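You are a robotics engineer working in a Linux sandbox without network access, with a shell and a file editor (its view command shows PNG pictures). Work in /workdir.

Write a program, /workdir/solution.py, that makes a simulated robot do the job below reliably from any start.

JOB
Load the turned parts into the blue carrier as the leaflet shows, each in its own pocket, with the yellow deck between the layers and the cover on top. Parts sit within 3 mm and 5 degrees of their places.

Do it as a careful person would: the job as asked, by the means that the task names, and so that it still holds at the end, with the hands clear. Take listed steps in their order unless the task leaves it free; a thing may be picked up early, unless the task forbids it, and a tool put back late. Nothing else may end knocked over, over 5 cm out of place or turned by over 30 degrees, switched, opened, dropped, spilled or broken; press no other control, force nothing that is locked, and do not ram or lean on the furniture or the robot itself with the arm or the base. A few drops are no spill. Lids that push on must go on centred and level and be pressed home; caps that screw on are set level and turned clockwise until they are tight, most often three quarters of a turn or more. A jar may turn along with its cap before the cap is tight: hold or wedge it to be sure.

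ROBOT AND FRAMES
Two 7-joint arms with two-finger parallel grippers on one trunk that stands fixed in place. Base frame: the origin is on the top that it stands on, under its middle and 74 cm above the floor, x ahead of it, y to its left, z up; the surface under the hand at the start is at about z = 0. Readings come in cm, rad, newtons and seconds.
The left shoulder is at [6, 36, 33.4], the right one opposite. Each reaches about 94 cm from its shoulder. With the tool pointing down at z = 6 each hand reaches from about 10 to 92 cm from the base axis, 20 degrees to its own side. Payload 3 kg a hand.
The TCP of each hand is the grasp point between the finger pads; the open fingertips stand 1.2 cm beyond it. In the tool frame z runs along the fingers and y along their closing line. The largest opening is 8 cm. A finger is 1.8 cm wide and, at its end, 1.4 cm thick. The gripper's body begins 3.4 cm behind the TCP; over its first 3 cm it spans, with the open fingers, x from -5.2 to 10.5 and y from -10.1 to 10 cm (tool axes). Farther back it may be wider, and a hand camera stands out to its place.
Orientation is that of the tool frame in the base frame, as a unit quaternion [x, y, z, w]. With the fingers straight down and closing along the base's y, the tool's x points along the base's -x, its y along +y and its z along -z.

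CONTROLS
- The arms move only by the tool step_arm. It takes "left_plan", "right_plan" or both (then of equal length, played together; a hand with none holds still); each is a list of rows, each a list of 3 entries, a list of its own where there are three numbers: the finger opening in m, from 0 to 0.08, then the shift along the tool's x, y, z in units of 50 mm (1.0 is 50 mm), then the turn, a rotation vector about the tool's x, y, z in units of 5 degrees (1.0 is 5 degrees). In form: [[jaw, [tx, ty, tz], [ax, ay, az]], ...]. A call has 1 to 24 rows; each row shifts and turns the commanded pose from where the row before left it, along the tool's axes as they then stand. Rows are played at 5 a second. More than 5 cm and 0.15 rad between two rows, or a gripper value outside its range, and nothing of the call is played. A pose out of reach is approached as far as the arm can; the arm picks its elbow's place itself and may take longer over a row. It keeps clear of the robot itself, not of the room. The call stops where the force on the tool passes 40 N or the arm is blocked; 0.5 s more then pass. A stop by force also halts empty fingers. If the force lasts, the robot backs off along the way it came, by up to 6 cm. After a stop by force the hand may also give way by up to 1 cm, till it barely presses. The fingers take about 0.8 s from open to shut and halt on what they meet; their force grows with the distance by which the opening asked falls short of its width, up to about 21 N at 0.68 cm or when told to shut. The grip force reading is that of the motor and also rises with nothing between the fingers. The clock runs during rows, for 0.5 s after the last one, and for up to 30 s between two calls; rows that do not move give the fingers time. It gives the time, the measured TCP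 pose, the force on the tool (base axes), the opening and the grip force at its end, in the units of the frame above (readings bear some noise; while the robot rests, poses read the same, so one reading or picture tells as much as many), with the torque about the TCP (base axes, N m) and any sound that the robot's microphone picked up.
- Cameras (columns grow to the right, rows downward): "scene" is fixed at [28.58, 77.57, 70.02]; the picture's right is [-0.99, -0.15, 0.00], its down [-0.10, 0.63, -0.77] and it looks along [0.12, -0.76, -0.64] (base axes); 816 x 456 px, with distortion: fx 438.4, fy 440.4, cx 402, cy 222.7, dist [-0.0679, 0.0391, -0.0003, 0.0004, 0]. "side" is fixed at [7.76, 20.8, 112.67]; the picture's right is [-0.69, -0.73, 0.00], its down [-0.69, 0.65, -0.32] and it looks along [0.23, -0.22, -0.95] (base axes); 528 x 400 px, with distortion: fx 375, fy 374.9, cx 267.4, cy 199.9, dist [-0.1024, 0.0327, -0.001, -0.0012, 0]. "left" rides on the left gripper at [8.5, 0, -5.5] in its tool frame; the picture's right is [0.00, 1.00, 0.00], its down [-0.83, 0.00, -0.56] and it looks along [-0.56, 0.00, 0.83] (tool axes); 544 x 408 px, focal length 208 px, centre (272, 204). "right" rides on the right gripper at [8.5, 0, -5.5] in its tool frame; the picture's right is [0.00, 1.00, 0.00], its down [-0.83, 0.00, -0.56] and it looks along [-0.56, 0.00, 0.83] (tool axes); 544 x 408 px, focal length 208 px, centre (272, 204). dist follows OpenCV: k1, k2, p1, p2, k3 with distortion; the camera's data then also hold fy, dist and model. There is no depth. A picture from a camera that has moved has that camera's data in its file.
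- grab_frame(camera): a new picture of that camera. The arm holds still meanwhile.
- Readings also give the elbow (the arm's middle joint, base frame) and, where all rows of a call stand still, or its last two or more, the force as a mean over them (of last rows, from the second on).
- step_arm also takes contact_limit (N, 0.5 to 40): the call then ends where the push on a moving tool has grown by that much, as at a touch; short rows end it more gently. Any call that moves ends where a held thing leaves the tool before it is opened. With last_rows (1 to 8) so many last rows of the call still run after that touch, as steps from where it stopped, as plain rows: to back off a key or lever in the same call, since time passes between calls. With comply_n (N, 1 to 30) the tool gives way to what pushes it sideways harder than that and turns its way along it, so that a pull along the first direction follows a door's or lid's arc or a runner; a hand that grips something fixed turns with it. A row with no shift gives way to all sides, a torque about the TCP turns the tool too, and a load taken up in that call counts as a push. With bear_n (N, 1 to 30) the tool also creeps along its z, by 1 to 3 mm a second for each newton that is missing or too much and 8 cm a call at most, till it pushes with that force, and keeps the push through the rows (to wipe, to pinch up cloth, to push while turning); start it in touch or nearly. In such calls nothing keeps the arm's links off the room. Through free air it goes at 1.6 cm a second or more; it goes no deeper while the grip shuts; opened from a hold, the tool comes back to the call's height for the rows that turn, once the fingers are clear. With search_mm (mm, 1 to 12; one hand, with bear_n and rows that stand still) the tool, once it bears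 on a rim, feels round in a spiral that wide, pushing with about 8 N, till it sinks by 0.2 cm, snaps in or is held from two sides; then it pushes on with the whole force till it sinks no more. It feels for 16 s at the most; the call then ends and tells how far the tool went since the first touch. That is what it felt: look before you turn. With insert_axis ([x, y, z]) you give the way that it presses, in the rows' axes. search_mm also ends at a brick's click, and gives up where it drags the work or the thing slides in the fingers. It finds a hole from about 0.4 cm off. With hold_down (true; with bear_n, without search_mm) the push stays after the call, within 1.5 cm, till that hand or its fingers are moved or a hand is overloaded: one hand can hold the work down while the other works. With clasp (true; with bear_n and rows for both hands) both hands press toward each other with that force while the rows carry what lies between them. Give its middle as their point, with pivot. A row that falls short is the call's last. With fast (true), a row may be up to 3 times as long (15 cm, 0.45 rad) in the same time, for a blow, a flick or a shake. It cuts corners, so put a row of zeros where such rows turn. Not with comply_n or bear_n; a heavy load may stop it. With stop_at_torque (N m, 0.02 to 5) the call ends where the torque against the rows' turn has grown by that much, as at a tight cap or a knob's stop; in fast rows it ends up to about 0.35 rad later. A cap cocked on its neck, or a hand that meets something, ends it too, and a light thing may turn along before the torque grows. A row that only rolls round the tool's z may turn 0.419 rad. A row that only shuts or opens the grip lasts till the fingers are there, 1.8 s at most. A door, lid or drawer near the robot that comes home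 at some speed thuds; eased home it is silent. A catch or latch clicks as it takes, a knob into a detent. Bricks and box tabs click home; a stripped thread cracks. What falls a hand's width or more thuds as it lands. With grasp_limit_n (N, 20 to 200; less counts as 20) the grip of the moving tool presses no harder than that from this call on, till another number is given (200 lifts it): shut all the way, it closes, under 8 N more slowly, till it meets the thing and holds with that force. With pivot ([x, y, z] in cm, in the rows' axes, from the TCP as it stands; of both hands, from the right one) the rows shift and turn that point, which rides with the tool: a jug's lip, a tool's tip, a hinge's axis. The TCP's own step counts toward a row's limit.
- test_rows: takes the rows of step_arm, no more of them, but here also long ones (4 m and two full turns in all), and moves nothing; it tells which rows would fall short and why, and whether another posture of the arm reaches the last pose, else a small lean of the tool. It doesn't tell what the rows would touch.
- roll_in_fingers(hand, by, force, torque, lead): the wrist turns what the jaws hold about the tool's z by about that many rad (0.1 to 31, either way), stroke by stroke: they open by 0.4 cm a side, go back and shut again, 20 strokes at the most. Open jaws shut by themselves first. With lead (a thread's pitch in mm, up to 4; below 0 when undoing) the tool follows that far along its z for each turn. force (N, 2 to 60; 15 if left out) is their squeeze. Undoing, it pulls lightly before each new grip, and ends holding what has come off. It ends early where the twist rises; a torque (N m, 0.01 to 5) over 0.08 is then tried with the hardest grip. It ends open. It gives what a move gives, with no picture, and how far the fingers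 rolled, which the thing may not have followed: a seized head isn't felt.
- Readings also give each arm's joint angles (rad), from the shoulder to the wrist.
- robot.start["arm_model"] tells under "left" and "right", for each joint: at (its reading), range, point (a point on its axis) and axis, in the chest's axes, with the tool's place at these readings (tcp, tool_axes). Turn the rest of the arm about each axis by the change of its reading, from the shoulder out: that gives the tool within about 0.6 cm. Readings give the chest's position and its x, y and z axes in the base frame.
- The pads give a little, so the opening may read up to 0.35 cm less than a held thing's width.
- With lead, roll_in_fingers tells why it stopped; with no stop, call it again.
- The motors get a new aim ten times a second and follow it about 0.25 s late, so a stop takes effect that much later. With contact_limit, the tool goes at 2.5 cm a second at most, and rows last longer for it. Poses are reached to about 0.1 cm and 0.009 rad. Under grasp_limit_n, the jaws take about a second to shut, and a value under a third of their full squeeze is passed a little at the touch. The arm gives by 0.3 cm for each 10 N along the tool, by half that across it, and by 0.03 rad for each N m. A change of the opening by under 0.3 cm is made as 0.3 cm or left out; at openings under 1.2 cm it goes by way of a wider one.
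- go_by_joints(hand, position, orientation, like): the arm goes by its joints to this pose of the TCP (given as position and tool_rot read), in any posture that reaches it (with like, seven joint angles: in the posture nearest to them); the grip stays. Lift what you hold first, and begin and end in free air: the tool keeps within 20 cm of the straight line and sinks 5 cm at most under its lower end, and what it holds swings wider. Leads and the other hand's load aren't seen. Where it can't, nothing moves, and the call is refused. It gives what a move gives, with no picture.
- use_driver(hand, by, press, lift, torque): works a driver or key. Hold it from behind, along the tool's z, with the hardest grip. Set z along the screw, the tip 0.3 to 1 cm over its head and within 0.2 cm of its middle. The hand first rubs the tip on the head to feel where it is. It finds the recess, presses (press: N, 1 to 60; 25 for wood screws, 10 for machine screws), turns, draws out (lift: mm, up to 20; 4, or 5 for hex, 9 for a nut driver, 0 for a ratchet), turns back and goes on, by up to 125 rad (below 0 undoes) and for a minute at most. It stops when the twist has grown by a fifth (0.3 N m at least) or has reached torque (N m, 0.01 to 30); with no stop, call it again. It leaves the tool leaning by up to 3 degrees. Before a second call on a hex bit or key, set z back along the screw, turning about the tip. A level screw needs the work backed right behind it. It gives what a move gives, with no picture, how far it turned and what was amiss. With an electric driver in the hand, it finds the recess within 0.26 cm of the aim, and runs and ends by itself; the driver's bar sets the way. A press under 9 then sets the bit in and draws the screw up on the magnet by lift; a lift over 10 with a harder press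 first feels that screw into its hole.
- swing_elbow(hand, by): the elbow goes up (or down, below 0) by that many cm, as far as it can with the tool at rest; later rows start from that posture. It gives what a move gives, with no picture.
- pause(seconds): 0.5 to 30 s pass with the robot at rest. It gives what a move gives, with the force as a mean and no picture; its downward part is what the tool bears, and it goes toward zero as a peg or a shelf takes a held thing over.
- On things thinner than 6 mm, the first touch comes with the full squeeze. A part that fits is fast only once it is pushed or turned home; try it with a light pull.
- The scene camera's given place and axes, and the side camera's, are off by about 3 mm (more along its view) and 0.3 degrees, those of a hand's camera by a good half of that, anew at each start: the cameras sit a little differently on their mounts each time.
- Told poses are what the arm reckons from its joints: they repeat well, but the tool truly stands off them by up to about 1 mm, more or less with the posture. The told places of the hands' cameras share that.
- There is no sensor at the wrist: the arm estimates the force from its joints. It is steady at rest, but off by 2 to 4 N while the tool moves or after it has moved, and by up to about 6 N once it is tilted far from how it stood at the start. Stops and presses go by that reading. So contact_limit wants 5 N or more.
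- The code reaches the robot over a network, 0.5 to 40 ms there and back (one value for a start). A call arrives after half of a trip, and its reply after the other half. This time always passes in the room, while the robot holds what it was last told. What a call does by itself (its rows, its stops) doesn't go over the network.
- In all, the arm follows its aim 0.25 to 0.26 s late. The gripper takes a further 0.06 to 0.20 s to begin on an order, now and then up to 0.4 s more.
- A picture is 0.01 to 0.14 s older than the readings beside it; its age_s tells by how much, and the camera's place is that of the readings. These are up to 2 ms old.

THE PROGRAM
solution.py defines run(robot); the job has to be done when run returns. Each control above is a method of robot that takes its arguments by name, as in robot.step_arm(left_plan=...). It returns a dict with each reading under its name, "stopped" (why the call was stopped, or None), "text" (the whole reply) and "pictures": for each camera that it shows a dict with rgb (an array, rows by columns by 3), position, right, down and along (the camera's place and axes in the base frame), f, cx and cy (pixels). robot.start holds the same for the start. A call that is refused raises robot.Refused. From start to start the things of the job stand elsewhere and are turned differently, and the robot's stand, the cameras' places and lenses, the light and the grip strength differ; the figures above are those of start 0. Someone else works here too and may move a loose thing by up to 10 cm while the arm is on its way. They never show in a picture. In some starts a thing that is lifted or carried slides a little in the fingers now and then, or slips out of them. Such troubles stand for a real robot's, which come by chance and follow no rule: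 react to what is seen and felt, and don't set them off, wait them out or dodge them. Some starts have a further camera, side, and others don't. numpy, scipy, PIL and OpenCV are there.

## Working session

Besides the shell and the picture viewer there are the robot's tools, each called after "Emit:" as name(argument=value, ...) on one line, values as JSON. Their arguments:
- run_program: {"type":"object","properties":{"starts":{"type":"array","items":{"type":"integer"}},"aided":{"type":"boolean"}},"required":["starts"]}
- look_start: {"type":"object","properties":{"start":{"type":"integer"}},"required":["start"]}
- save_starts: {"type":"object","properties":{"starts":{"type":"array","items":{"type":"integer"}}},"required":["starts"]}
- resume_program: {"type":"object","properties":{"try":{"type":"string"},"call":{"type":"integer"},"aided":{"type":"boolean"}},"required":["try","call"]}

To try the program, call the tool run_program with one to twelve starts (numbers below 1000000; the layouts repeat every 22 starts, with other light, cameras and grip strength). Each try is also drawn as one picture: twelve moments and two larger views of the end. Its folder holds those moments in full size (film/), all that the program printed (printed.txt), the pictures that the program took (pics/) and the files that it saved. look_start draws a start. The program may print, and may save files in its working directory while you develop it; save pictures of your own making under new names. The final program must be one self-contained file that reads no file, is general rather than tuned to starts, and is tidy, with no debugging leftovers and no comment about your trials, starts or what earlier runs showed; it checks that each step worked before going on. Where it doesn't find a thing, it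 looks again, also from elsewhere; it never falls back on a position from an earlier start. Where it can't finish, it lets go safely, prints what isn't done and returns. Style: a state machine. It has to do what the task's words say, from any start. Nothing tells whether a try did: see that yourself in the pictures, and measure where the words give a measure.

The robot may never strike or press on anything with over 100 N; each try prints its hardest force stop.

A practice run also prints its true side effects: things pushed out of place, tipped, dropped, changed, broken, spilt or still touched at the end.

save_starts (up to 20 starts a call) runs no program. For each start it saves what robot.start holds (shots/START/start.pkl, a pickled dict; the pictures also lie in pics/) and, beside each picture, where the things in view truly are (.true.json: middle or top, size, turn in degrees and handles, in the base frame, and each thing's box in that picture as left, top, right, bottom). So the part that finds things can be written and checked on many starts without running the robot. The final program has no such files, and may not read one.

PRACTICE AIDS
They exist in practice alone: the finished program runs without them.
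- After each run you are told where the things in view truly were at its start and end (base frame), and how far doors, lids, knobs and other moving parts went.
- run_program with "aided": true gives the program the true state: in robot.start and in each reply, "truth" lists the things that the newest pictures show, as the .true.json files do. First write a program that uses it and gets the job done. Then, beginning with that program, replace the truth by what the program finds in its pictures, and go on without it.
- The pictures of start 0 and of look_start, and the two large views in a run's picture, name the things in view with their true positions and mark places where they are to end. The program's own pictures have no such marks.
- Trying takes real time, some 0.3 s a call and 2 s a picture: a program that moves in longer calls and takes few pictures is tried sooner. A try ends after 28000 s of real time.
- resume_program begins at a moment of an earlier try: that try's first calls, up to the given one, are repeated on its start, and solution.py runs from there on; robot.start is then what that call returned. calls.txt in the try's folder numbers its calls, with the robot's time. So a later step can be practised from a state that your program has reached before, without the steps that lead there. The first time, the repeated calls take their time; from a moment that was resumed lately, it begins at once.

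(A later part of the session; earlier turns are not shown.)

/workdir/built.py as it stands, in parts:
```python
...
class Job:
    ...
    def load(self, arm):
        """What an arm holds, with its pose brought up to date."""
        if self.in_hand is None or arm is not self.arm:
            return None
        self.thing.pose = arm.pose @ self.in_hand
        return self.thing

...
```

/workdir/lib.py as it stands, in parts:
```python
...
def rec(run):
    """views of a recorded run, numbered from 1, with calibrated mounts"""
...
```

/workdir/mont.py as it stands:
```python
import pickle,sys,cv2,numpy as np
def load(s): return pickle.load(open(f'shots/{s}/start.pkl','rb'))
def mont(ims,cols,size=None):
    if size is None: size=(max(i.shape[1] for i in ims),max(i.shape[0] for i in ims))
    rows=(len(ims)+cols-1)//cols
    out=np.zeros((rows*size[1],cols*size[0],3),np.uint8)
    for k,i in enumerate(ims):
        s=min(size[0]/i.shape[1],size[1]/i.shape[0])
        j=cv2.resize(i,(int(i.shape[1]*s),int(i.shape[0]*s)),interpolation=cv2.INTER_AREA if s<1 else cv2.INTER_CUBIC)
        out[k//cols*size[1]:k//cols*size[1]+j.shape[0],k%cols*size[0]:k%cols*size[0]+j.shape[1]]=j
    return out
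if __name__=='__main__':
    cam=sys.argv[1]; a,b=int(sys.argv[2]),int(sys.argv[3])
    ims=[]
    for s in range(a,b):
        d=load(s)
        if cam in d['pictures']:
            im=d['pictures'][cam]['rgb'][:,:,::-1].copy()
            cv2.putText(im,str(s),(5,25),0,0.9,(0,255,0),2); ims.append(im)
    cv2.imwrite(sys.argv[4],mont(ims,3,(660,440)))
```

```bash
cd /workdir && cat src/b_vision.py src/c_search.py src/d_arm.py
```

```text
# --------------------------------------------------------------------------------------------
# The hand's shape, as boxes (low corner, high corner) in the tool frame
# --------------------------------------------------------------------------------------------

HAND_BOXES = (((-2.3, -10.2, -10.5), (2.3, 10.2, -3.4)),     # body
              ((-2.3, -3.2, -10.5), (3.4, 3.2, -3.3)),       # hub
              ((-5.0, -2.5, -10.5), (-2.3, 2.5, -4.3)),      # block on the back
              ((2.3, -2.3, -10.0), (7.0, 2.3, -6.8)),        # camera bracket
              ((6.6, -2.2, -9.5), (11.0, 2.2, -4.3)),        # camera
              ((-3.9, -9.2, -15.5), (3.9, 9.2, -10.0)),      # lug and plug on the flange
              ((-4.7, -4.7, -29.0), (4.7, 4.7, -10.0)))      # wrist
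CAMERA_PLACE = np.array([8.5, 0.0, -5.5])
CAMERA_BEST_GAZE = unit(np.array([-0.36, 0.0, 0.93]))       # the middle of what the fingers leave free
FINGER_STEPS = ((1.4, -0.8, 1.2), (2.0, -2.0, -0.8), (2.6, -3.4, -2.0))    # thickness, z range


def corners(box):
    return np.array(list(product(*zip(*box))))


def finger_boxes(opening):
    boxes = []
    for thickness, back, front in FINGER_STEPS:
        inner, outer = opening / 2, opening / 2 + thickness
        boxes += [((-0.9, inner, back), (0.9, outer, front)),
                  ((-0.9, -outer, back), (0.9, -inner, front))]
    return boxes


@dataclass
class Pads:
    """The outline of the fingers' black pads, as the hand's own camera sees it."""
    opening: float
    colour: str = None

    def edges(self, _eye):
        path = np.array([(0.85, 0.1, 1.05), (0.85, 0.95, 1.05), (0.85, 0.95, -0.35), (-0.85, 0.95, -0.35)])
        edges = []
        for side, (start, end, inward) in product((1, -1), zip(path, path[1:], (-Z, -Y, -Y))):
            points = np.linspace(start, end, 12)[2:-2] + self.opening / 2 * Y
            vectors = np.broadcast_arrays(points, end - start, inward)
            edges.append(Edge("light", *(vector * [1, side, 1] for vector in vectors)))
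        return edges


# --------------------------------------------------------------------------------------------
# Vision
# --------------------------------------------------------------------------------------------

def ramp(value, zero, one):
    return np.clip((value - zero) / (one - zero), 0, 1)


def sample(image, pixels):
    pixels = pixels.astype(np.float32)
    return cv2.remap(image, pixels[..., 0], pixels[..., 1], cv2.INTER_LINEAR)


class View:
    """A picture that an arm's camera has just taken."""

    def __init__(self, picture, arm):
        self.arm, self.tool, self.opening = arm, arm.pose, arm.width
        self.told_eye = np.array(picture["position"], float)
        self.axes = np.array([picture["right"], picture["down"], picture["along"]], float)
        self.focal = picture["f"]
        self.centre = np.array([picture["cx"], picture["cy"]]) - 0.5
        self.rgb = np.asarray(picture["rgb"], np.float32)
        self.unhidden = np.zeros(self.rgb.shape[:2], np.float32)
        body_row = self.project(apply(arm.pose, np.array([2.3, 0.0, -3.4])))[1]
        self.unhidden[3:int(body_row) - 3, 3:-3] = 1
        self.unhidden = self.without(apply(arm.pose, corners(box)) for box in finger_boxes(arm.width))

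    @property
    def eye(self):
        return self.told_eye + self.arm.mount_error @ self.axes

    def steepness(self, points):
        return unit(self.eye - points)[..., 2]

    def project(self, points):
        local = (points - self.eye) @ self.axes.T
        return self.focal * local[..., :2] / np.maximum(local[..., 2:], 0.3) + self.centre

    def without(self, solids, border=5):
        """A mask of the pixels that show neither the hand nor one of these convex solids."""
        mask = self.unhidden.copy()
        for solid in solids:
            hull = cv2.convexHull(np.round(self.project(solid)).astype(np.int32))
            cv2.fillConvexPoly(mask, hull, 0)
            cv2.polylines(mask, [hull], True, 0, border)
        return mask

    def ground(self, solids):
        """How well each pixel passes for the bare table or one of these convex solids."""
        return np.maximum(self.colours["table"], 1 - self.without(solids)) * self.unhidden

    @cached_property
    def channels(self):
        """Pictures that are linear in the light, for finding edges between pixels."""
        red, green, blue = cv2.split(self.rgb)
        return {"light": 0.3 * red + 0.59 * green + 0.11 * blue, "grey": -np.abs(red - blue),
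                "blue": blue - red, "yellow": green - blue}

    @cached_property
    def colours(self):
        """How well, from 0 to 1, each pixel passes for each of the job's materials."""
        red, green, blue = cv2.split(cv2.GaussianBlur(self.rgb, (0, 0), 0.7) + 4)
        warmth = np.log(red / blue)
        greenness = np.log(green / np.sqrt(red * blue))
        value = np.maximum(red, blue)
        plain = ramp(np.abs(greenness - 0.03), 0.17, 0.11)
        tan = warmth[(plain > 0.5) & (np.abs(warmth - 0.65) < 0.25)]
        table_warmth = np.percentile(tan, 75) if tan.size else 0.6
        neutral = ramp(np.abs(warmth - table_warmth + 0.55), 0.36, 0.2) * plain
        return {"blue": ramp(warmth, -0.25, -0.45) * ramp(value, 35, 55),
                "yellow": ramp(greenness, 0.14, 0.24) * ramp(warmth, 0.4, 0.6),
                "grey": neutral * (0.6 * ramp(value, 25, 35) + 0.4 * ramp(value, 50, 80)),
                "table": ramp(np.abs(warmth - table_warmth - 0.05), 0.22, 0.16) * plain}

    def shows(self, colour, points, mask, least):
        """Whether those of the points that are in view have, on the whole, that much of a colour."""
        pixels = self.project(points)[None]
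        return np.sum((sample(self.colours[colour], pixels) - least) * sample(mask, pixels)) >= 0

    def find_edge(self, edge, pose, reach, mask):
        """Look up to `reach` pixels to both sides of where an edge should show.

        Gives, for its unhidden points: the point, the normal of the plane through the eye and the
        edge that was found, and a weight for its contrast (0 if none was found).
        """
        points = apply(pose, edge.points)
        pixels = self.project(points)
        along = self.project(points + 0.01 * edge.along @ pose[:3, :3].T) - pixels
        across = self.project(points + 0.01 * edge.across @ pose[:3, :3].T) - pixels
        normal = unit(along[:, ::-1] * [1, -1])
        normal *= np.sign(np.sum(normal * across, axis=1))[:, None]
        offsets = np.arange(-reach - 2, reach + 2.1, 0.5)
        lines = pixels[:, None] + offsets[:, None] * normal[:, None]
        unhidden = sample(mask, lines) > 0.5
        fall = -2 * gaussian_filter1d(sample(self.channels[edge.channel], lines), 1.4, order=1)
        favour = np.exp(-0.5 * (offsets / reach) ** 2) * (np.abs(offsets) <= reach)
        peaks = (fall >= np.roll(fall, 1, axis=1)) & (fall > np.roll(fall, -1, axis=1)) & unhidden
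        merit = np.sqrt(np.maximum(fall, 0)) * favour * peaks
        best = np.clip(merit.argmax(axis=1), 1, len(offsets) - 2)
        before, peak, after = (fall[np.arange(len(best)), best + step] for step in (-1, 0, 1))
        between = 0.25 * (before - after) / np.minimum(before - 2 * peak + after, -1e-6)
        found = pixels + (offsets[best] + np.clip(between, -0.5, 0.5))[:, None] * normal
        planes = np.c_[normal, np.sum(normal * (self.centre - found), axis=1) / self.focal]
        weight = ramp(peak, 1.5, 5.0) * (merit.max(axis=1) > 0)
        shown = unhidden[:, len(offsets) // 2]
        return edge.points[shown], planes[shown] @ self.axes, weight[shown]


@dataclass
class Fit:
    """A measured pose, how many of its edge points are in view, and how many agree with it."""
    pose: np.ndarray
    shown: int = 0
    count: int = 0

    @property
    def share(self):
        return self.count / max(self.shown, 1)

    @property
    def good(self):
        return self.count >= 20 and self.share >= 0.65

    @property
    def refuted(self):
        return self.shown >= 30 and not self.good


# How far a guess may be off, as shifts and turns, and how far to look for its edges, in pixels.
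ON_TABLE = np.array([1.0, 1.0, 0.1, 0.003, 0.003, 0.1])
LEVEL = np.array([1.0, 1.0, 0.03, 1e-4, 1e-4, 1e-4])
NO_TURN = np.array([0.5, 0.5, 0.5, 1e-4, 1e-4, 1e-4])
SLID = np.array([0.05, 0.05, 0.3, 1e-4, 1e-4, 1e-4])
FREE = np.array([0.5, 0.5, 0.5, 0.1, 0.1, 0.1])
NEAR, FAR = (5, 3, 2), (14, 8, 4, 2)


def fit_pose(shape, guess, view, mask, spread, reaches):
    """Fit a shape's edges to those in a view, and see that it has its colour there.

    Blur makes a bright face look larger than it is, so that swell is fitted along with the pose.
    """
    pose, swell = guess, 0.0
    stiffness = np.diag(1 / np.square([*spread, 0.6]))
    for reach in reaches:
        found = [view.find_edge(edge, pose, reach, mask)
                 for edge in shape.edges(apply(inverse(pose), view.eye)) if len(edge.points)]
        if not any(len(points) for points, _, _ in found):
            return Fit(guess)
        local, planes, contrast = map(np.concatenate, zip(*found))
        for tolerance in np.geomspace(reach, 0.5, 6):
            points = apply(pose, local)
            slope = planes * view.focal / ((points - view.eye) @ view.axes[2])[:, None]
            miss = np.sum(slope * (points - view.eye), axis=1) + swell
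            jacobian = np.c_[slope, np.cross(points - pose[:3, 3], slope), np.ones(len(miss))]
            weighted = jacobian.T * contrast / (1 + (miss / tolerance) ** 2)
            pull = weighted @ miss + stiffness @ np.r_[difference(pose, guess), swell]
            step = -np.linalg.solve(weighted @ jacobian + stiffness, pull)
            pose, swell = displaced(pose, step[:6]), swell + step[6]
    tolerance = np.hypot(0.95, 0.05 * np.median(norm(slope)))
    plausible = abs(swell) < 1.3 * tolerance
    if shape.colour:
        plausible &= view.shows(shape.colour, apply(pose, shape.face), mask, 0.4)
    return Fit(pose, len(miss), int(plausible * np.sum((np.abs(miss) < tolerance) & (contrast > 0))))


def find_held(thing, view):
    """The pose of a held thing, which may have slid down between the fingers."""
    if thing.shape in PARTS:
        mask, spread, reaches = view.unhidden, SLID, NEAR
    else:
        mask, spread, reaches = view.without(thing.solids[1:], 15), FREE, FAR
    fit = max((fit_pose(thing.shape, shifted(thing.pose, -slide * Z), view, mask, spread, reaches)
               for slide in np.arange(-0.3, 2.2, 0.3)), key=lambda fit: fit.good * fit.count * fit.share)
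    if not fit.good:
        return thing.pose
    shift, closing = difference(fit.pose, thing.pose)[:3], view.tool[:3, 1]
    if thing.shape in PARTS and norm(shift) < 0.3:
        return shifted(thing.pose, shift @ closing * closing)
    return fit_pose(thing.shape, fit.pose, view, mask, spread, NEAR).pose


def fit_blob(shape, middle, views, masks):
    """The pose, turned anyhow, at which a shape covers most of its colour, and how purely it does.

    The best of many random poses are varied less and less. Steel shows grey where it mirrors the
    ceiling, so only those of its patches count.
    """
    points, normals, areas = shape.skin
    signals = [(view, (2 * view.colours[shape.colour] - 1) * mask)
               for view, mask in zip(views, masks) if view.steepness(middle) > 0.4]
    random = np.random.default_rng(0)
    size = shape.box[1][1]
    places = random.normal(middle, size / 4, (600, 3))
    turns = Rotation.from_quat(random.normal(size=(600, 4)))
    for spread in np.geomspace(0.3, 0.02, 14):
        rotations = turns.as_matrix().transpose(0, 2, 1)
        patches, outward = (points - shape.middle) @ rotations + places[:, None], normals @ rotations
        covered, shown = np.zeros((2, len(places)))
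        for view, signal in signals:
            rays = unit(patches - view.eye)
            facing = np.maximum(-np.sum(rays * outward, axis=2), 0)
            weights = facing * areas / norm(places - view.eye)[:, None] ** 2
            if shape.colour == "grey":
                weights *= ramp(rays[..., 2] + 2 * facing * outward[..., 2], -0.6, -0.2)
            values = weights * sample(signal, view.project(patches))
            covered, shown = covered + values.sum(axis=1), shown + np.abs(values).sum(axis=1)
        possible = (rotations[:, 2, 2] > -0.5) & (patches[..., 2].min(axis=1) > -0.2)
        best = np.argsort(-covered - possible)[:20]
        noise = random.normal(0, spread, (200, 6)) * (np.arange(200) >= 20)[:, None]
        places = places[np.tile(best, 10)] + noise[:, :3] * size / 2
        turns = Rotation.from_rotvec(noise[:, 3:]) * turns[np.tile(best, 10)]
    pose = make_pose(places[0], turns[0].as_matrix()) @ make_pose(-shape.middle)
    return pose, covered[best[0]] / max(shown[best[0]], 1e-9)


class TopView:
    """Lays several views over one another on level planes, as if seen from straight above."""

    def __init__(self, area, cell):
        self.cell = cell
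        xs, ys = (np.arange(low, high, cell) for low, high in zip(*area))
        self.grid = np.stack([*np.meshgrid(xs, ys, indexing="ij"), np.zeros((len(xs), len(ys)))], -1)

    def layer(self, views, images, height):
        """The mean of the views' images in each cell of a plane, and whether the cell is seen."""
        points = self.grid + height * Z
        total, weights = np.zeros((2, *points.shape[:2]), np.float32)
        for view, image in zip(views, images):
            pixels = view.project(points)
            weight = ramp(view.steepness(points), 0.4, 1.0) ** 3 / norm(points - view.eye) ** 2
            weight *= sample(view.unhidden, pixels) > 0.5
            total += weight * sample(image, pixels)
            weights += weight
        return total / np.maximum(weights, 1e-20), (weights > 0).astype(np.float32)

    def colour(self, views, shape, height):
        return self.layer(views, [view.colours[shape.colour] for view in views], height)

    def offsets(self, extent):
        steps = np.arange(-int(extent / self.cell), int(extent / self.cell) + 1) * self.cell
        return np.meshgrid(steps, steps, indexing="ij")

    @staticmethod
    def mean(image, region):
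        kernel = region.astype(np.float32) / region.sum()
        return cv2.filter2D(image, -1, kernel, borderType=cv2.BORDER_CONSTANT)

    def ring_mean(self, image, inner, outer):
        radius = np.hypot(*self.offsets(outer))
        return self.mean(image, (radius >= inner) & (radius <= outer))

    def peaks(self, score, least, spacing):
        """The cells of a score's maxima, best first."""
        score = score.copy()
        while score.max() > least:
            cell = np.unravel_index(score.argmax(), score.shape)
            yield cell
            score[norm(self.grid - self.grid[cell]) < spacing] = -1


def search_part(shape, views, area):
    """Guesses of the poses of parts of one shape that stand on the table, the likeliest first."""
    top = TopView(area, 0.2)
    radius, height = shape.steps[0]
    grey, seen = top.colour(views, shape, height)
    face = top.ring_mean(grey, shape.bore and shape.bore + 0.2, radius - 0.2)
    around = top.ring_mean(grey + 0.4 * (1 - seen), radius + 0.3, radius + 0.9)
    return [make_pose(top.grid[cell]) for cell in top.peaks(face - around, 0.55, 3.0)]


def search_blob(shape, views, blobs, grounds, area):
    """Guesses of the middle of a thing that lies anyhow: blobs of its size with ground round them."""
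    top = TopView(area, 0.5)
    inner, outer = 0.8 * shape.box[1][1], norm(shape.box[1]) + 0.5
    heights = np.arange(2.0, 14.0, 1.5)
    scores = [top.ring_mean(top.layer(views, blobs, height)[0], 0, inner)
              * top.ring_mean(top.layer(views, grounds, height)[0], outer, outer + 1) - height / 200
              for height in heights]
    return [top.grid[cell] + heights[np.argmax([score[cell] for score in scores])] * Z
            for cell in top.peaks(np.max(scores, axis=0), 0.3, 1.5 * outer)]


def search_plate(shape, views, area, level):
    """Guesses of the pose of a plate whose underside lies at that level, the likeliest first."""
    top = TopView(area, 0.4)
    colour, seen = top.colour(views, shape, level + shape.thickness)
    signed = (2 * colour - 1) * seen
    x, y = top.offsets(np.hypot(shape.half_length, shape.half_width) + 2.5)
    yaws = np.arange(0, 180, 3) * DEG
    scores = []
    for yaw in yaws:
        outside = np.maximum(np.abs(x * np.cos(yaw) + y * np.sin(yaw)) - shape.half_length,
                             np.abs(y * np.cos(yaw) - x * np.sin(yaw)) - shape.half_width)
        regions = ((0.2, outside < -1.5), (0.4, np.abs(outside + 0.75) < 0.75),
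                   (-0.4, np.abs(outside - 0.95) < 0.75))
        kernel = sum(weight * region / region.sum() for weight, region in regions)
        scores.append(cv2.filter2D(signed, -1, kernel.astype(np.float32), borderType=cv2.BORDER_CONSTANT))
    best = np.max(scores, axis=0)
    if shape is COVER:
        best[top.ring_mean(top.colour(views, shape, level + 3.0)[0], 0, 1.2) > 0.4] = -1    # no knob
    return [make_pose(top.grid[cell] + level * Z) @ spin(yaws[np.argmax([score[cell] for score in scores])])
            for cell in top.peaks(best, 0.35, 12.0)]


# --------------------------------------------------------------------------------------------
# An arm
# --------------------------------------------------------------------------------------------

class Kinematics:
    """The chain of joints of one arm. Its methods take and give stacks of postures and poses."""

    def __init__(self, start, name):
        model = start["arm_model"][name]
        chest = make_pose(start["chest position"], np.array(start["chest axes"]).T)
        self.rest = np.array(model["at"])
        self.low, self.high = np.array(model["range"]).T
        self.points = apply(chest, np.array(model["point"]))
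        self.axes = unit(np.array(model["axis"]) @ chest[:3, :3].T)
        self.tool = chest @ make_pose(model["tcp"], np.array(model["tool_axes"]).T)
        self.shoulder = self.points[0]
        self.inward = np.sign(self.axes[0, 2])

    def forward(self, postures):
        """The tool's poses, and the points and axes of the joints."""
        angles = (np.atleast_2d(postures) - self.rest)[..., None, None]
        cross = np.cross(np.eye(3), self.axes[:, None])
        turns = np.eye(3) + np.sin(angles) * cross + (1 - np.cos(angles)) * (cross @ cross)
        frame = np.tile(np.eye(4), (len(angles), 1, 1))
        points, axes = [], []
        for joint in range(7):
            points.append(frame[:, :3, :3] @ self.points[joint] + frame[:, :3, 3])
            axes.append(frame[:, :3, :3] @ self.axes[joint])
            frame[:, :3, :3] = frame[:, :3, :3] @ turns[:, joint]
            frame[:, :3, 3] = points[-1] - frame[:, :3, :3] @ self.points[joint]
        return frame @ self.tool, np.stack(points, 1), np.stack(axes, 1)

    def solve(self, poses, seeds=None):
        """Postures with the elbow up for these poses, and whether each reaches its pose."""
        poses = np.reshape(poses, (-1, 4, 4))
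        postures = np.tile([0, 0, 0, 2.3, 0, 0.84, 0], (len(poses), 1))
        bearing = heading((poses[:, :3, 3] - self.shoulder).T)
        yaw = heading(poses[:, :3, 1].T) - np.pi / 2
        middle = (self.low[6] + self.high[6]) / 2
        postures[:, 0] = self.inward * bearing
        postures[:, 6] = middle + wrap(self.inward * (bearing - yaw) - middle)
        if seeds is not None:
            postures[:] = seeds
        freedom = np.array([1, 1, 0.25, 1, 1, 1, 1])
        for _ in range(40):
            tools, points, axes = self.forward(postures)
            miss = np.c_[(poses[:, :3, 3] - tools[:, :3, 3]) / 30,
                         turn_vector(poses[:, :3, :3] @ tools[:, :3, :3].transpose(0, 2, 1))]
            effect = np.concatenate([np.cross(axes, tools[:, None, :3, 3] - points) / 30, axes], 2)
            effect *= freedom[:, None]
            gram = effect.transpose(0, 2, 1) @ effect + 1e-3 * np.eye(6)
            step = freedom * (effect @ np.linalg.solve(gram, miss[..., None]))[..., 0]
            step /= np.maximum(1, np.abs(step).max(axis=1, keepdims=True) / 0.4)
            postures = np.clip(postures + step, self.low + 0.04, self.high - 0.04)
        return postures, norm(miss) < 2e-3

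    def links(self, posture):
        """Spheres (x, y, z, radius) round the links from the shoulder to the wrist."""
        _, (points,), (axes,) = self.forward(posture)
        shoulder, upper_arm, elbow, wrist = points[[1, 2, 3, 5]]
        lines = [(shoulder, upper_arm), (upper_arm, wrist), (elbow, wrist)]
        lines += [(points[joint] - 6 * axes[joint], points[joint] + 6 * axes[joint])
                  for joint in (1, 3, 5)]
        return as_spheres(np.concatenate([np.linspace(*line, 7) for line in lines]), 6.7)


class Arm:
    """Moves one arm and keeps its readings."""

    def __init__(self, robot, name):
        self.robot, self.name = robot, name
        self.chain = Kinematics(robot.start, name)
        self.foot = self.chain.shoulder * [1, 1, 0]
        self.parking = self.posed(-65 * DEG, 42.0, 33.0, 15 * DEG)
        self.parked_links = self.chain.links(self.chain.solve(self.parking)[0])
        self.mount_error = np.zeros(3)
        self.read(robot.start)
        self.aim, self.jaw = self.pose, min(self.width, 8.0)

    def read(self, reply):
        """Take the readings from a reply, and tell whether its call ran to its end."""
        rotation = Rotation.from_quat(reply[self.name + "_tool_rot"]).as_matrix()
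        self.pose = make_pose(reply[self.name + "_position"], rotation)
        self.posture = np.array(reply[self.name + "_joint angles"])
        self.width = reply[self.name + "_width"]
        return not reply["stopped"]

    def rows(self, start, goal, step):
        change = difference(goal, start)
        count = int(max(1, np.ceil(norm(change[:3]) / step), np.ceil(norm(change[3:]) / 0.12)))
        axes = [displaced(start, change * index / count)[:3, :3] for index in range(count)]
        return [[self.jaw / 100, (change[:3] @ frame / count / 5).tolist(),
                 (change[3:] @ frame / count / (5 * DEG)).tolist()] for frame in axes]

    def still_rows(self, count):
        return [[self.jaw / 100, [0, 0, 0], [0, 0, 0]]] * count

    def play(self, rows, **options):
        return all(self.read(self.robot.step_arm(**{self.name + "_plan": rows[first:first + 24]}, **options))
                   for first in range(0, len(rows), 24))

    def move(self, *poses, step=3.0, **options):
        """Go straight from pose to pose, and tell whether the arm got to the last one."""
        rows = [row for leg in zip((self.aim, *poses), poses) for row in self.rows(*leg, step)]
        unstopped = self.play(rows, **options)
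        miss = difference(self.pose, poses[-1])
        arrived = unstopped and norm(miss[:3]) < 0.4
        self.aim = displaced(poses[-1], miss / 2) if arrived else self.pose
        return arrived

    def feel(self, goal, force=9.0, step=2.0):
        """Go slowly toward a pose until something is touched, and tell whether nothing was."""
        return self.move(goal, step=step, contact_limit=force)

    def feel_round(self):
        """Bear down and feel round in a small spiral, until what is held sinks in."""
        self.play(self.still_rows(2), bear_n=12, search_mm=3, insert_axis=(-self.aim[2, :3]).tolist())
        self.aim = self.pose

    def swing(self, goal, posture):
        """Go by the joints to a pose and a posture, or else in rows along the same way."""
        try:
            arrived = self.read(self.robot.go_by_joints(
                hand=self.name, position=goal[:3, 3].tolist(), like=posture.tolist(),
                orientation=Rotation.from_matrix(goal[:3, :3]).as_quat().tolist()))
        except self.robot.Refused:
            return self.move(*self.chain.forward(np.linspace(self.posture, posture, 6)[1:-1])[0], goal)
        self.aim = self.pose
        return arrived

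    def set_jaw(self, opening):
        """Move the fingers alone."""
        self.jaw = float(np.clip(opening, 0.0, 8.0))
        self.play(self.still_rows(1))

    def look(self):
        self.read(self.robot.pause(seconds=0.5))
        picture = self.robot.grab_frame(camera=self.name)["pictures"][self.name]
        return View(picture, self)

    def calibrate(self, views):
        """Find how far the camera sits off its told place, from where it shows the open pads."""
        errors = []
        for view in views:
            fit = fit_pose(Pads(view.opening), view.tool, view, np.ones_like(view.unhidden),
                           NO_TURN, (10, 6, 3, 2))
            if fit.good:
                errors.append(view.axes @ difference(view.tool, fit.pose)[:3])
        if errors:
            self.mount_error = self.mount_error + np.median(errors, axis=0)

    def works_at(self, places):
        """Whether the arm works with ease at these places, with its fingers straight down."""
        radius = norm((places - self.foot)[..., :2])
        return (radius > 34) & (radius < 68)

    def posed(self, bearing, radius, height, pitch):
        """A pose that faces away from the arm's foot; a positive bearing is toward the other arm."""
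        yaw = self.chain.inward * bearing
        return make_pose(self.foot + radius * turn(yaw * Z) @ X + height * Z, tool_rotation(yaw, pitch))
```

```bash
cd /workdir && cat src/e_world.py src/f_plan.py
```

```text
# --------------------------------------------------------------------------------------------
# What is known of the table
# --------------------------------------------------------------------------------------------

WHOLE_AREA = (np.array([-12.0, -100.0]), np.array([85.0, 100.0]))
FOOT_SPHERES = np.array([*((0, 0, z, 8.2) for z in range(0, 36, 3)),
                         *((x, 0, z, 7.0) for x in (-4, -8) for z in (0, 5)),
                         *((x, y * (7.5 + x / 6), 0, 2.0) for x in range(-12, 2, 2) for y in (-1, 1))])
STAND_SPHERES = np.array([(-max(0, z - 9) / 2, 0, z, 5.5) for z in range(0, 48, 3)], float)


class World:
    """The things of the job, and what else takes up room."""

    def __init__(self, arms):
        self.arms = arms
        self.things = []
        self.fixed = np.concatenate([STAND_SPHERES, *(FOOT_SPHERES + [*arm.foot, 0] for arm in arms)])
        self.clutter = np.empty((0, 4))
        self.open_table = np.empty((0, 3))

    def other(self, arm):
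        return self.arms[arm is self.arms[0]]

    def plate(self, shape):
        return next((thing for thing in self.things if thing.shape is shape), None)

    def loose(self, shapes):
        return [thing for thing in self.things if thing.shape in shapes and not thing.seat]

    def lacks(self, shape):
        needed = sum(seat.shape is shape for layer in LAYERS for seat in layer)
        return sum(thing.shape is shape for thing in self.things) < needed

    def gauge(self):
        """The topmost plate of the carrier, which tells where the carrier is."""
        mounted = [plate for plate in map(self.plate, (COVER, DECK)) if plate and plate.seat]
        return mounted[0] if mounted else self.plate(BASE)

    def seat_pose(self, seat):
        return self.plate(BASE).pose @ seat.pose

    def occupant(self, seat):
        return next((thing for thing in self.things if thing.seat is seat), None)

    def full_layers(self):
        full = [all(map(self.occupant, layer)) for layer in LAYERS]
        return [*full, False].index(False)

    def open_seats(self):
        """The empty seats of the lowest layer that has any."""
        empty = ([seat for seat in layer if not self.occupant(seat)] for layer in LAYERS)
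        return next(filter(None, empty), [])

    def put(self, thing, pose):
        """Note a thing's pose. The carrier and all that is in it move as one."""
        thing.pose = pose
        if thing.seat:
            self.plate(BASE).pose = pose @ inverse(thing.seat.pose)
        for other in self.things:
            if other.seat:
                other.pose = self.seat_pose(other.seat)

    def is_taken(self, place, unless=()):
        """Whether the robot or a thing that is already known stands at this place."""
        for thing in self.things:
            local = np.abs(apply(inverse(thing.pose), place))
            if isinstance(thing.shape, Plate):
                inside = local[0] < thing.shape.half_length and local[1] < thing.shape.half_width
            else:
                inside = norm(local) < 3.0
            if inside and thing not in unless:
                return True
        return np.any(norm(self.fixed[:, :3] - place) < self.fixed[:, 3] + 1)

    def obstacles(self, arm, unless=()):
        """Spheres on all that is in an arm's way. The other arm is parked, and gets a wide berth."""
        other = self.other(arm)
        spheres = [self.fixed, FOOT_SPHERES + [*other.foot, 1.8], other.parked_links + [0, 0, 0, 2.8]]
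        spheres += [as_spheres(solid) for thing in self.things if thing not in unless
                    for solid in thing.solids]
        return np.concatenate(spheres)

    # Measuring -------------------------------------------------------------------------------

    def mask(self, view, thing):
        """The pixels in which nothing that is known hides a thing's top."""
        level = thing.solids[0][:, 2].max()
        solids = [solid for other in self.things if other is not thing for solid in other.solids]
        if isinstance(thing.shape, Plate):
            solids += thing.solids[1:]
        return view.without(np.maximum(solid, [-np.inf, -np.inf, level]) for solid in solids
                            if solid[:, 2].max() > level + 0.3)

    def measure(self, thing, view, spread=ON_TABLE, reaches=NEAR):
        """Fit a thing's pose near where it is thought to be."""
        return fit_pose(thing.shape, thing.pose, view, self.mask(view, thing), spread, reaches)

    def confirm(self, thing, views, spread=ON_TABLE, reaches=NEAR):
        """The best fit in any one of the three views that look most steeply at a thing."""
        steepest = sorted(views, key=lambda view: -view.steepness(thing.place))[:3]
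        fits = [self.measure(thing, view, spread, reaches)
                for view in steepest if view.steepness(thing.place) > 0.55]
        return max(fits, key=lambda fit: (fit.good, fit.count * fit.share, fit.shown), default=Fit(thing.pose))

    def track(self, thing, view):
        """Measure a thing where it should be, and tell whether it is there."""
        if thing.fallen and thing.shape in PARTS:
            points, normals, _ = thing.shape.skin
            top = apply(thing.pose, points[normals @ thing.pose[2, :3] > 0.7])
            return view.shows(thing.shape.colour, top, self.mask(view, thing), 0.7)
        for reaches in (NEAR, FAR):
            fit = self.measure(thing, view, FREE if thing.fallen else ON_TABLE, reaches)
            if fit.good:
                self.put(thing, fit.pose)
                return True
        return False

    # Taking stock ----------------------------------------------------------------------------

    def take_stock(self, views, area):
        """Bring up to date all that these views show of an area."""
        for thing in self.loose((*PARTS, DECK, COVER)):
            if np.all((area[0] < thing.place[:2]) & (thing.place[:2] < area[1])):
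                if thing.fallen or self.confirm(thing, views).refuted:
                    self.things.remove(thing)
        due = {seat.shape: seat for seat in self.open_seats()}
        for shape in (COVER, DECK):
            if self.lacks(shape) and not (shape in due and self.check_seat(due[shape], views)):
                pose = self.find_plate(shape, views, area)
                if pose is not None:
                    self.things.append(Thing(shape, pose))
                elif shape in due:
                    self.add_fallen(shape, views, area)
        if self.find_carrier(views, area):
            for seat in POCKETS_OF.get(self.gauge().shape, ()):
                self.check_seat(seat, views)
        for add, shape in product((self.add_standing, self.add_fallen), PARTS):
            if self.lacks(shape):
                add(shape, views, area)

    def find_plate(self, shape, views, area, level=0.0):
        """The pose of a plate that lies flat at that level, or None."""
        carrier = [thing for thing in self.things if thing.seat or thing.shape is BASE]
        unless = carrier if level or shape is BASE else ()
        for pose in search_plate(shape, views, area, level):
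            known, trial = self.plate(shape), copy(self)
            if known and known.pose[:3, 0] @ pose[:3, 0] < 0:
                pose = pose @ spin(np.pi)
            trial.things = [copy(thing) for thing in self.things] + [Thing(shape, pose)] * (not known)
            trial.put(trial.plate(shape), pose)
            fit = trial.confirm(trial.plate(shape), views)
            if fit.good and abs(fit.pose[2, 3] - level) < 0.6 and not self.is_taken(pose[:3, 3], unless):
                return fit.pose
        return None

    def find_carrier(self, views, area):
        """Measure the carrier where it was, or else look for it. Tells whether it was found."""
        gauge = self.gauge() or Thing(BASE, np.eye(4))
        level = gauge.seat.pose[2, 3] if gauge.seat else 0.0
        fit = self.confirm(gauge, views)
        in_place = fit.good and abs(fit.pose[2, 3] - level) < 0.6
        pose = fit.pose if in_place else self.find_plate(gauge.shape, views, area, level)
        if pose is None:
            if gauge.seat and not any(map(self.occupant, POCKETS_OF.get(gauge.shape, ()))):
                self.things.remove(gauge)
            return False
        if gauge not in self.things:
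            self.things.append(gauge)
        self.put(gauge, pose)
        return True

    def check_seat(self, seat, views):
        """Tell whether the views show a seat filled. What they show of it is noted."""
        known = self.occupant(seat)
        thing = known or Thing(seat.shape, self.seat_pose(seat), seat)
        fit = self.confirm(thing, views, FREE if isinstance(seat.shape, Plate) else LEVEL)
        distance = min(norm(thing.place - view.eye) for view in views)
        miss = difference(fit.pose, thing.pose)
        filled = fit.good and norm(miss[:3]) < 0.15 + 0.01 * distance and tilt(fit.pose) < 2 * DEG
        if filled and not known:
            self.things.append(thing)
        if known and not filled and (fit.good or fit.refuted):
            self.things.remove(thing)
        return filled

    def add_standing(self, shape, views, area):
        """Note the parts of a shape that stand on the table and are not yet known."""
        for pose in search_part(shape, views, area):
            if self.lacks(shape) and not self.is_taken(pose[:3, 3]):
                fit = self.confirm(Thing(shape, pose), views)
                if fit.good and abs(fit.pose[2, 3]) < 0.6:
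                    self.things.append(Thing(shape, fit.pose))

    def add_fallen(self, shape, views, area):
        """Note things that lie or lean anyhow, where no known thing accounts for their colour."""
        known = [solid for thing in self.things for solid in thing.solids]
        alike = [solid for thing in self.things for index, solid in enumerate(thing.solids)
                 if index or thing.shape.colour == shape.colour]
        masks = [view.without(alike) for view in views]
        blobs = [view.colours[shape.colour] * mask for view, mask in zip(views, masks)]
        grounds = [view.ground(known) * (1 - blob) for view, blob in zip(views, blobs)]
        found = []
        for middle in search_blob(shape, views, blobs, grounds, area)[:5]:
            pose, purity = fit_blob(shape, middle, views, masks)
            thing = Thing(shape, pose, fallen=True)
            if shape not in PARTS:
                fit = self.confirm(thing, views, FREE, FAR)
                thing.pose, purity = fit.pose, float(fit.good)
            points = np.concatenate(thing.solids)
            rings = [view.without([points], 1) - view.without([points], 13) for view in views]
            isolation = np.vdot(rings, grounds) / max(np.sum(rings), 1)
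            support = min([points[:, 2].min(), *(cdist(points, solid).min() for solid in known)])
            thing.note = 'p %.2f iso %.2f sup %.1f' % (purity, isolation, support)  # DEV
            if purity > 0.75 and isolation > 0.65 and abs(support) < 1.2:
                found.append((purity + isolation, thing))
        for _, thing in sorted(found, key=lambda pair: -pair[0]):
            twins = [other for other in self.loose([shape]) if norm(other.middle - thing.middle) < 2.5]
            if self.lacks(shape) and not twins:
                self.things.append(thing)

    def map_clutter(self, views):
        """Take as clutter what no view sees through to the bare table or to a known thing."""
        cell, levels = 1.5, np.arange(3, 28, 3.0)
        grid = TopView(WHOLE_AREA, cell).grid
        seen = np.zeros(grid.shape[:2], bool)
        free = np.zeros((len(levels), *seen.shape), bool)
        known = [solid for thing in self.things for solid in thing.solids]
        known += [sphere[:3] + (sphere[3] + 1) * np.r_[spokes(12), [Z]] for sphere in self.fixed]
        for view in views:
            clear = view.ground(known)
            seen |= sample(view.unhidden, view.project(grid)) > 0.5
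            for index, level in enumerate(levels):
                free[index:] |= sample(clear, view.project(grid + level * Z)) > 0.5
        solid = binary_opening(~free & seen, np.ones((1, 2, 2)))
        index, row, column = np.nonzero(solid & ~binary_erosion(solid, border_value=1))
        self.clutter = as_spheres(grid[row, column] + levels[index, None] * Z, cell)
        self.open_table = grid[binary_erosion(seen & ~solid[0], iterations=5)]


# --------------------------------------------------------------------------------------------
# Planning
# --------------------------------------------------------------------------------------------

TRAVEL_HEIGHT = 19.0    # of the TCP: a held thing then clears the carrier's posts
APPROACH_GAP = 1.8      # how much wider than a thing the fingers are opened to take it
RELEASE_GAP = 0.9       # and to let go of it
LEAST_CLEARANCE = 0.25
REGRASP_COST = 8.0
YAWS = np.arange(0, 360, 7.5) * DEG
HALF_TURNS = np.array([0, np.pi])
PITCHES = np.array([0, 12, -12, 20, -20, 35, 45, 55]) * DEG


def clearance(tool, boxes, spheres):
    """The least distance between boxes in the tool's frame and spheres."""
    spheres = spheres[norm(spheres[:, :3] - apply(tool, -10 * Z)) < 28 + spheres[:, 3]]
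    if not len(spheres):
        return np.inf
    low, high = np.array(boxes).transpose(1, 0, 2)
    local = apply(inverse(tool), spheres[:, :3])[:, None]
    return np.min(norm(local - np.clip(local, low, high)) - spheres[:, 3:])


def sphere_clearance(some, others):
    if not len(others):
        return np.inf
    return np.min(cdist(some[:, :3], others[:, :3]) - some[:, 3:] - others[:, 3])


def hold(shape, pitch):
    """The tool's pose in the frame of an upright thing that it grips along the thing's x."""
    return make_pose((shape.grip_height + 0.4 * abs(pitch)) * Z, tool_rotation(np.pi / 2, pitch))


def pitch_to_erect(axis):
    """The pitch that stands up a held thing with this axis (in the tool's frame), and the lean left."""
    wanted = np.arctan2(axis[0], -axis[2])
    pitch = np.clip(wanted, -28 * DEG, 55 * DEG)
    return pitch, abs(wanted - pitch)


def tightness(gap):
    return max(0.0, 3 / max(gap, LEAST_CLEARANCE) - 1.2)


@dataclass
class Goal:
    """A pose of the tool, which is reached from straight above with the fingers this far open."""
    arm: Arm
    tool: np.ndarray
    cost: float = 0.0
    target: object = None
    opening: float = 0.0
    posture: np.ndarray = None
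    gap: float = np.inf

    @property
    def hover(self):
        return at_height(self.tool, max(TRAVEL_HEIGHT, self.tool[2, 3]))

    def is_like(self, other):
        change = difference(self.tool, other.tool)
        return self.arm is other.arm and norm(change[:3]) < 3 and norm(change[3:]) < 30 * DEG


class Planner:
    """Chooses among poses of the tool by reach, room and what has already failed."""

    def __init__(self, world):
        self.world = world
        self.failed = []

    def best(self, goals, opening, floor=0.0, unless=()):
        """The cheapest of one arm's goals that it reaches with room for the hand, or None."""
        boxes = [*HAND_BOXES, *finger_boxes(opening)]
        outline = np.concatenate([corners(box) for box in boxes])
        goals = [goal for goal in goals if apply(goal.tool, outline)[:, 2].min() > floor + 0.1]
        if not goals:
            return None
        arm = goals[0].arm
        low, low_reached = arm.chain.solve([goal.tool for goal in goals])
        high, high_reached = arm.chain.solve([goal.hover for goal in goals], low)
        slack = np.minimum(np.minimum(low, high) - arm.chain.low, arm.chain.high - np.maximum(low, high))
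        costs = np.array([goal.cost + 4 * sum(map(goal.is_like, self.failed)) for goal in goals])
        costs += 0.2 * np.abs(high - arm.posture).max(axis=1) + 4 * np.maximum(0.35 - slack.min(axis=1), 0)
        obstacles = self.world.obstacles(arm, unless)
        obstacles = obstacles[obstacles[:, 2] + obstacles[:, 3] > floor + 0.2]
        foreign = obstacles[norm(obstacles[:, :2] - arm.foot[:2]) > 13]
        best = None
        for index in np.argsort(costs):
            if best and costs[index] >= best.cost:
                break
            if not (low_reached[index] and high_reached[index]):
                continue
            goal, links = goals[index], arm.chain.links(low[index])
            way = [goal.tool, shifted(goal.tool, 4 * Z), goal.hover]
            goal.gap = min(sphere_clearance(np.r_[links, arm.chain.links(high[index])], foreign),
                           *(clearance(tool, boxes, obstacles) for tool in way))
            if goal.gap < LEAST_CLEARANCE:
                continue
            clutter_gap = min(sphere_clearance(links[-7:], self.world.clutter),
                              clearance(goal.tool, boxes, self.world.clutter))
            goal.cost = costs[index] + tightness(goal.gap) + tightness(clutter_gap)
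            goal.opening, goal.posture = opening, high[index]
            goal.gaps = goal.gap, clutter_gap  # DEV
            if not best or goal.cost < best.cost:
                best = goal
        return best

    def viewpoint(self, arm, place, offset):
        """A pose from which the hand's camera sees a place, from about that far to the side."""
        goals = []
        steps = np.arange(-24, 25, 6)
        for x, y, yaw, pitch in product(steps, steps, (-60, 0, 60), (0, 25, 50)):
            point = np.array([place[0] + x, place[1] + y, TRAVEL_HEIGHT + 3])
            tool = make_pose(point, tool_rotation(heading(point - arm.foot) + yaw * DEG, pitch * DEG))
            eye = apply(tool, CAMERA_PLACE)
            off_centre = np.arccos(unit(place - eye) @ tool[:3, :3] @ CAMERA_BEST_GAZE)
            if off_centre < 25 * DEG:
                goals.append(Goal(arm, tool, norm((eye - place - offset)[:2]) / 4 + 5 * off_centre))
        return self.best(goals, 8.0)

    def grasp(self, arm, thing, pitch):
        """The best way for an arm to take a thing with the hand at this pitch."""
        shape = thing.shape
        stretch = max(0.0, norm(thing.place - arm.foot) - 62) / 6
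        if thing.fallen and shape in PARTS:
            middle = apply(thing.pose, shape.steps[0][1] / 2 * Z)
            yaws = YAWS if tilt(thing.pose) < 15 * DEG else heading(thing.pose[:3, 2]) + HALF_TURNS
            goals = []
            for yaw, end in product(yaws, (1, -1) if len(shape.steps) == 1 else (1,)):
                axis, rotation = end * thing.pose[:3, 2], tool_rotation(yaw, pitch)
                lean = pitch_to_erect(axis @ rotation)[1]
                goals.append(Goal(arm, make_pose(middle + 0.8 * axis + 0.3 * Z, rotation),
                                  stretch + 20 * max(0.0, lean - 15 * DEG), thing))
            return self.best(goals, 2 * shape.radius + APPROACH_GAP, unless=[thing])
        goals = [Goal(arm, thing.pose @ spin(angle) @ hold(shape, pitch), stretch, thing)
                 for angle in (YAWS if shape in PARTS else HALF_TURNS)]
        return self.best(goals, shape.grip_width + APPROACH_GAP, unless=[thing])

    def next_grasp(self, things, idle_arm=None):
        """The best of all grasps of these things, counting what it takes to seat them."""
        best = None
        for pitch, arm, shape in product(PITCHES, self.world.arms, (*PARTS, DECK, COVER)):
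            awkwardness = (arm is idle_arm) + bool(pitch) + max(4 * pitch, -9 * pitch)
            if best and best.cost < awkwardness + 1.0:
                continue
            goals = [self.grasp(arm, thing, pitch) for thing in things if thing.shape is shape]
            goal = min(filter(None, goals), key=lambda goal: goal.cost, default=None)
            if goal:
                due = any(seat.shape is shape for seat in self.world.open_seats())
                if due and not (goal.target.fallen and shape in PARTS):
                    seating = self.seating(arm, goal.target, inverse(hold(shape, pitch)))
                    goal.cost += REGRASP_COST * (not seating)
                goal.cost += awkwardness
                if not best or goal.cost < best.cost:
                    best = goal
        return best

    def hemmed_in(self):
        """The loose parts of the upper layer that are hard to get at once the deck is on."""
        later = copy(self.world)
        later.things = [later.plate(BASE), *(Thing(seat.shape, later.seat_pose(seat), seat)
                                             for layer in LAYERS[:3] for seat in layer)]
        parts = self.world.loose((BUSH, SPIGOT))
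        grasps = [Planner(later).next_grasp([part]) for part in parts]
        return [part for part, grasp in zip(parts, grasps) if not grasp or grasp.gap < 0.6]

    def seating(self, arm, thing, in_hand):
        """The best open seat for a held thing, and the tool's pose there."""
        if tilt(in_hand) < 150 * DEG:
            return None
        shape, gauge, other = thing.shape, self.world.gauge(), self.world.other(arm)
        goals = []
        for seat, angle in product(self.world.open_seats(), YAWS if shape in PARTS else HALF_TURNS):
            if seat.shape is shape:
                tool = self.world.seat_pose(seat) @ spin(angle) @ inverse(in_hand)
                behind_fingers = (gauge.place - tool[:3, 3]) @ tool[:3, 0] < -2
                goals.append(Goal(arm, tool, 0.4 * behind_fingers + 2.5 * other.works_at(tool[:3, 3]), seat))
        floor = gauge.place[2] + gauge.shape.thickness
        return self.best(goals, shape.grip_width + RELEASE_GAP, floor, [thing])

    def setting_down(self, arm, thing, in_hand, near):
        """A pose for setting a held thing on the table, where an arm can take it on to its seat."""
        spots = self.world.open_table[arm.works_at(self.world.open_table)]
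        others = np.concatenate([self.world.obstacles(arm, [thing]), self.world.clutter])
        others = others[others[:, 2] < 4] * [1, 1, 0, 1]
        room = np.min(cdist(spots, others[:, :3]) - others[:, 3], axis=1)
        shared = np.all([taker.works_at(spots) for taker in self.world.arms], axis=0)
        costs = np.maximum(12 - room, 0) / 2 + norm(spots - near[:3, 3]) / 20 - shared
        spots = spots[[index for index in np.argsort(costs) if room[index] > 5]]
        if thing.shape not in PARTS:
            spots = np.r_[[near[:3, 3] * [1, 1, 0]], spots]
        pitch = pitch_to_erect(in_hand[:3, 2])[0]
        body = apply(in_hand, thing.shape.solids[0])
        while len(spots):
            goals = []
            for yaw in heading(near[:3, 1]) + YAWS:
                rotation = tool_rotation(yaw, pitch)
                points = body @ rotation.T
                tool = make_pose(spots[0] - [*points.mean(axis=0)[:2], points[:, 2].min()], rotation)
                if clearance(tool @ in_hand, [thing.shape.box], others) > 0.5:
                    goals.append(Goal(arm, tool))
            goal = self.best(goals, min(arm.width + APPROACH_GAP, 8.0), unless=[thing])
            if goal and thing.shape not in PARTS:
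                return goal
            onward = goal and self.next_grasp([Thing(thing.shape, make_pose(spots[0]))])
            if onward and onward.cost < REGRASP_COST:
                return goal
            spots = spots[norm(spots - spots[0]) > 8]
        return None

    def route(self, arm, pose, posture, held=None):
        """Legs (pose, posture) by which the arm can swing to a pose, the clearest of a few."""
        boxes = [*HAND_BOXES, *finger_boxes(arm.width)]
        if held:
            points = apply(inverse(arm.pose), np.concatenate(held.solids))
            boxes.append((points.min(axis=0), points.max(axis=0)))
        obstacles = np.concatenate([self.world.obstacles(arm, [held]), self.world.clutter])
        halfway = (arm.posture + posture) / 2
        turned = arm.chain.forward(halfway)[0][0]
        outward = unit((turned[:3, 3] - arm.foot) * [1, 1, 0])
        middle = (arm.pose[:3, 3] + pose[:3, 3]) / 2
        radius = max((middle - arm.foot) @ outward, 36.0)
        vias = [make_pose(arm.foot + radius * outward + (middle[2] + rise) * Z, turned[:3, :3])
                for rise in (1, 7, 14)]
        routes = [[(via, via_posture), (pose, posture)]
                  for via, via_posture, reached in zip(vias, *arm.chain.solve(vias, halfway)) if reached]
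        if norm(turned[:3, 3] - middle) < 12 or not routes:
            routes.insert(0, [(pose, posture)])
        wanted = min(2.0, *(clearance(end, boxes, obstacles) - 0.3 for end in (arm.pose, pose)))
        gaps = []
        for legs in routes:
            postures = [arm.posture] + [leg[1] for leg in legs]
            way = np.concatenate([np.linspace(a, b, 12) for a, b in zip(postures, postures[1:])])
            gaps.append(min(clearance(tool, boxes, obstacles) for tool in arm.chain.forward(way)[0]))
            if gaps[-1] >= max(wanted, LEAST_CLEARANCE):
                break
        return routes[int(np.argmax(gaps))]
```

```bash
cd /workdir && cat ed.py lib.py | head -120; ls runs | tail -14; python - <<'E'
import pickle,glob
f=glob.glob('runs/014_start108/**/rec.pkl',recursive=True)[0]
s,c=pickle.load(open(f,'rb'))
g=[x for x in c if x[0]=='grab_frame']
print(g[12][2]['truth'][:3])
E
```

```text
def sub(f,a,b):
    f='/workdir/src/'+f
    s=open(f).read(); assert s.count(a)==1,(f,s.count(a),a); open(f,'w').write(s.replace(a,b))
def between(f,a,z,b):
    """replace from the start of a up to (not including) z"""
    f='/workdir/src/'+f
    s=open(f).read(); assert s.count(a)==1,(f,s.count(a),a); i=s.index(a); j=s.index(z,i+1) if z else len(s)
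    open(f,'w').write(s[:i]+b+s[j:])
import glob as _g
exec(compile(''.join(open(f).read() for f in sorted(_g.glob('/workdir/src/[a-y]_*.py'))),'/workdir/built.py','exec'))
open('/workdir/built.py','w').write(''.join(open(f).read() for f in sorted(_g.glob('/workdir/src/[a-y]_*.py'))))
from types import SimpleNamespace as NS
import pickle,glob,json,sys,time
from mont import mont
np.set_printoptions(precision=3,suppress=True,linewidth=170)
MOUNT=make_pose([8.5,0,-5.5],np.array([[0,1,0],[-0.8305,0,-0.557],[-0.557,0,0.8305]]).T)
def oldview(f,opening=8):
    r=pickle.load(open(f,'rb')); p=list(r['pictures'].values())[0]
    C=make_pose(p['position'],np.array([p['right'],p['down'],p['along']]).T)
    v=View(p,NS(pose=C@inverse(MOUNT),width=opening,mount_error=np.zeros(3))); v.truth=r.get('truth'); v.hand=list(r['pictures'])[0]; v.file=f; return v
SH={'blue carrier base':BASE,'yellow middle deck':DECK,'blue carrier cover':COVER,'large turned spacer':SPACER,'bored bush':BUSH,'stepped spigot':SPIGOT}
def tposes(truth):
    return [(SH[t['name']],make_pose([*t['centre'][:2],t['foot_top_z'][0]],turn(t['yaw']*DEG*Z))) for t in truth if t['name'] in SH]
def draw(v,items,sc=2,mask=None):
    im=v.rgb[:,:,::-1].copy()
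    if mask is not None: im*=(0.6+0.4*mask)[...,None]
    im=cv2.resize(im.astype(np.uint8),None,fx=sc,fy=sc,interpolation=cv2.INTER_CUBIC)
    for sh,T in items:
        for e in sh.edges(apply(inverse(T),v.eye)):
            for u in v.project(apply(T,e.points)):
                if np.abs(u).max()<2000: cv2.circle(im,tuple(((u+.5)*sc*16-8).astype(int)),14,(0,0,255),-1,cv2.LINE_AA,4)
    return im
def rec(run):
    """views of a recorded run, numbered from 1, with calibrated mounts"""
    start,calls=pickle.load(open(glob.glob(f'/workdir/runs/{run}')[0]+'/rec.pkl','rb'))
    arms={n:Arm(NS(start=start),n) for n in('left','right')}; V=[None]
    for i,(n,k,c) in enumerate(calls):
        if isinstance(c,str) or n=='test_rows': continue
        if n=='grab_frame':
            if k['camera'] not in arms: V.append(None); continue
            p=dict(c['pictures'][k['camera']]); p['rgb']=cv2.imdecode(p['rgb'],1)
            v=View(p,arms[k['camera']]); v.truth=c.get('truth') or []; v.call=i; V.append(v)
        else:
            for a in arms.values(): a.read(c)
    for a in arms.values(): a.calibrate([v for v in V[1:9] if v.arm is a])
    return V,list(arms.values()),calls
def crop(im,c,r,sc=2):
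    im=cv2.copyMakeBorder(im,400,400,400,400,0); x,y=(np.array(c)*sc+400).astype(int); return im[y-r:y+r,x-r:x+r]
013_start105
013_start4
014_start108
014_start109
014_start110
014_start111
014_start112
014_start113
014_start114
014_start115
014_start116
014_start117
014_start118
014_start119
[{'name': 'yellow middle deck', 'centre': [48.8, 3.0, 1.8], 'size': [28.0, 14.5, 3.6], 'yaw': -94.0, 'tilt': 0, 'foot_top_z': [0.0, 3.6]}, {'name': 'blue carrier cover', 'centre': [48.9, -27.9, 1.5], 'size': [28.0, 14.5, 3.0], 'yaw': -94.0, 'tilt': 0, 'foot_top_z': [0.0, 3.0]}, {'name': 'large turned spacer', 'centre': [27.5, -10.1, 3.6], 'size': [4.8, 4.8, 5.0], 'yaw': -163.0, 'tilt': 0, 'foot_top_z': [1.1, 6.1]}]
```

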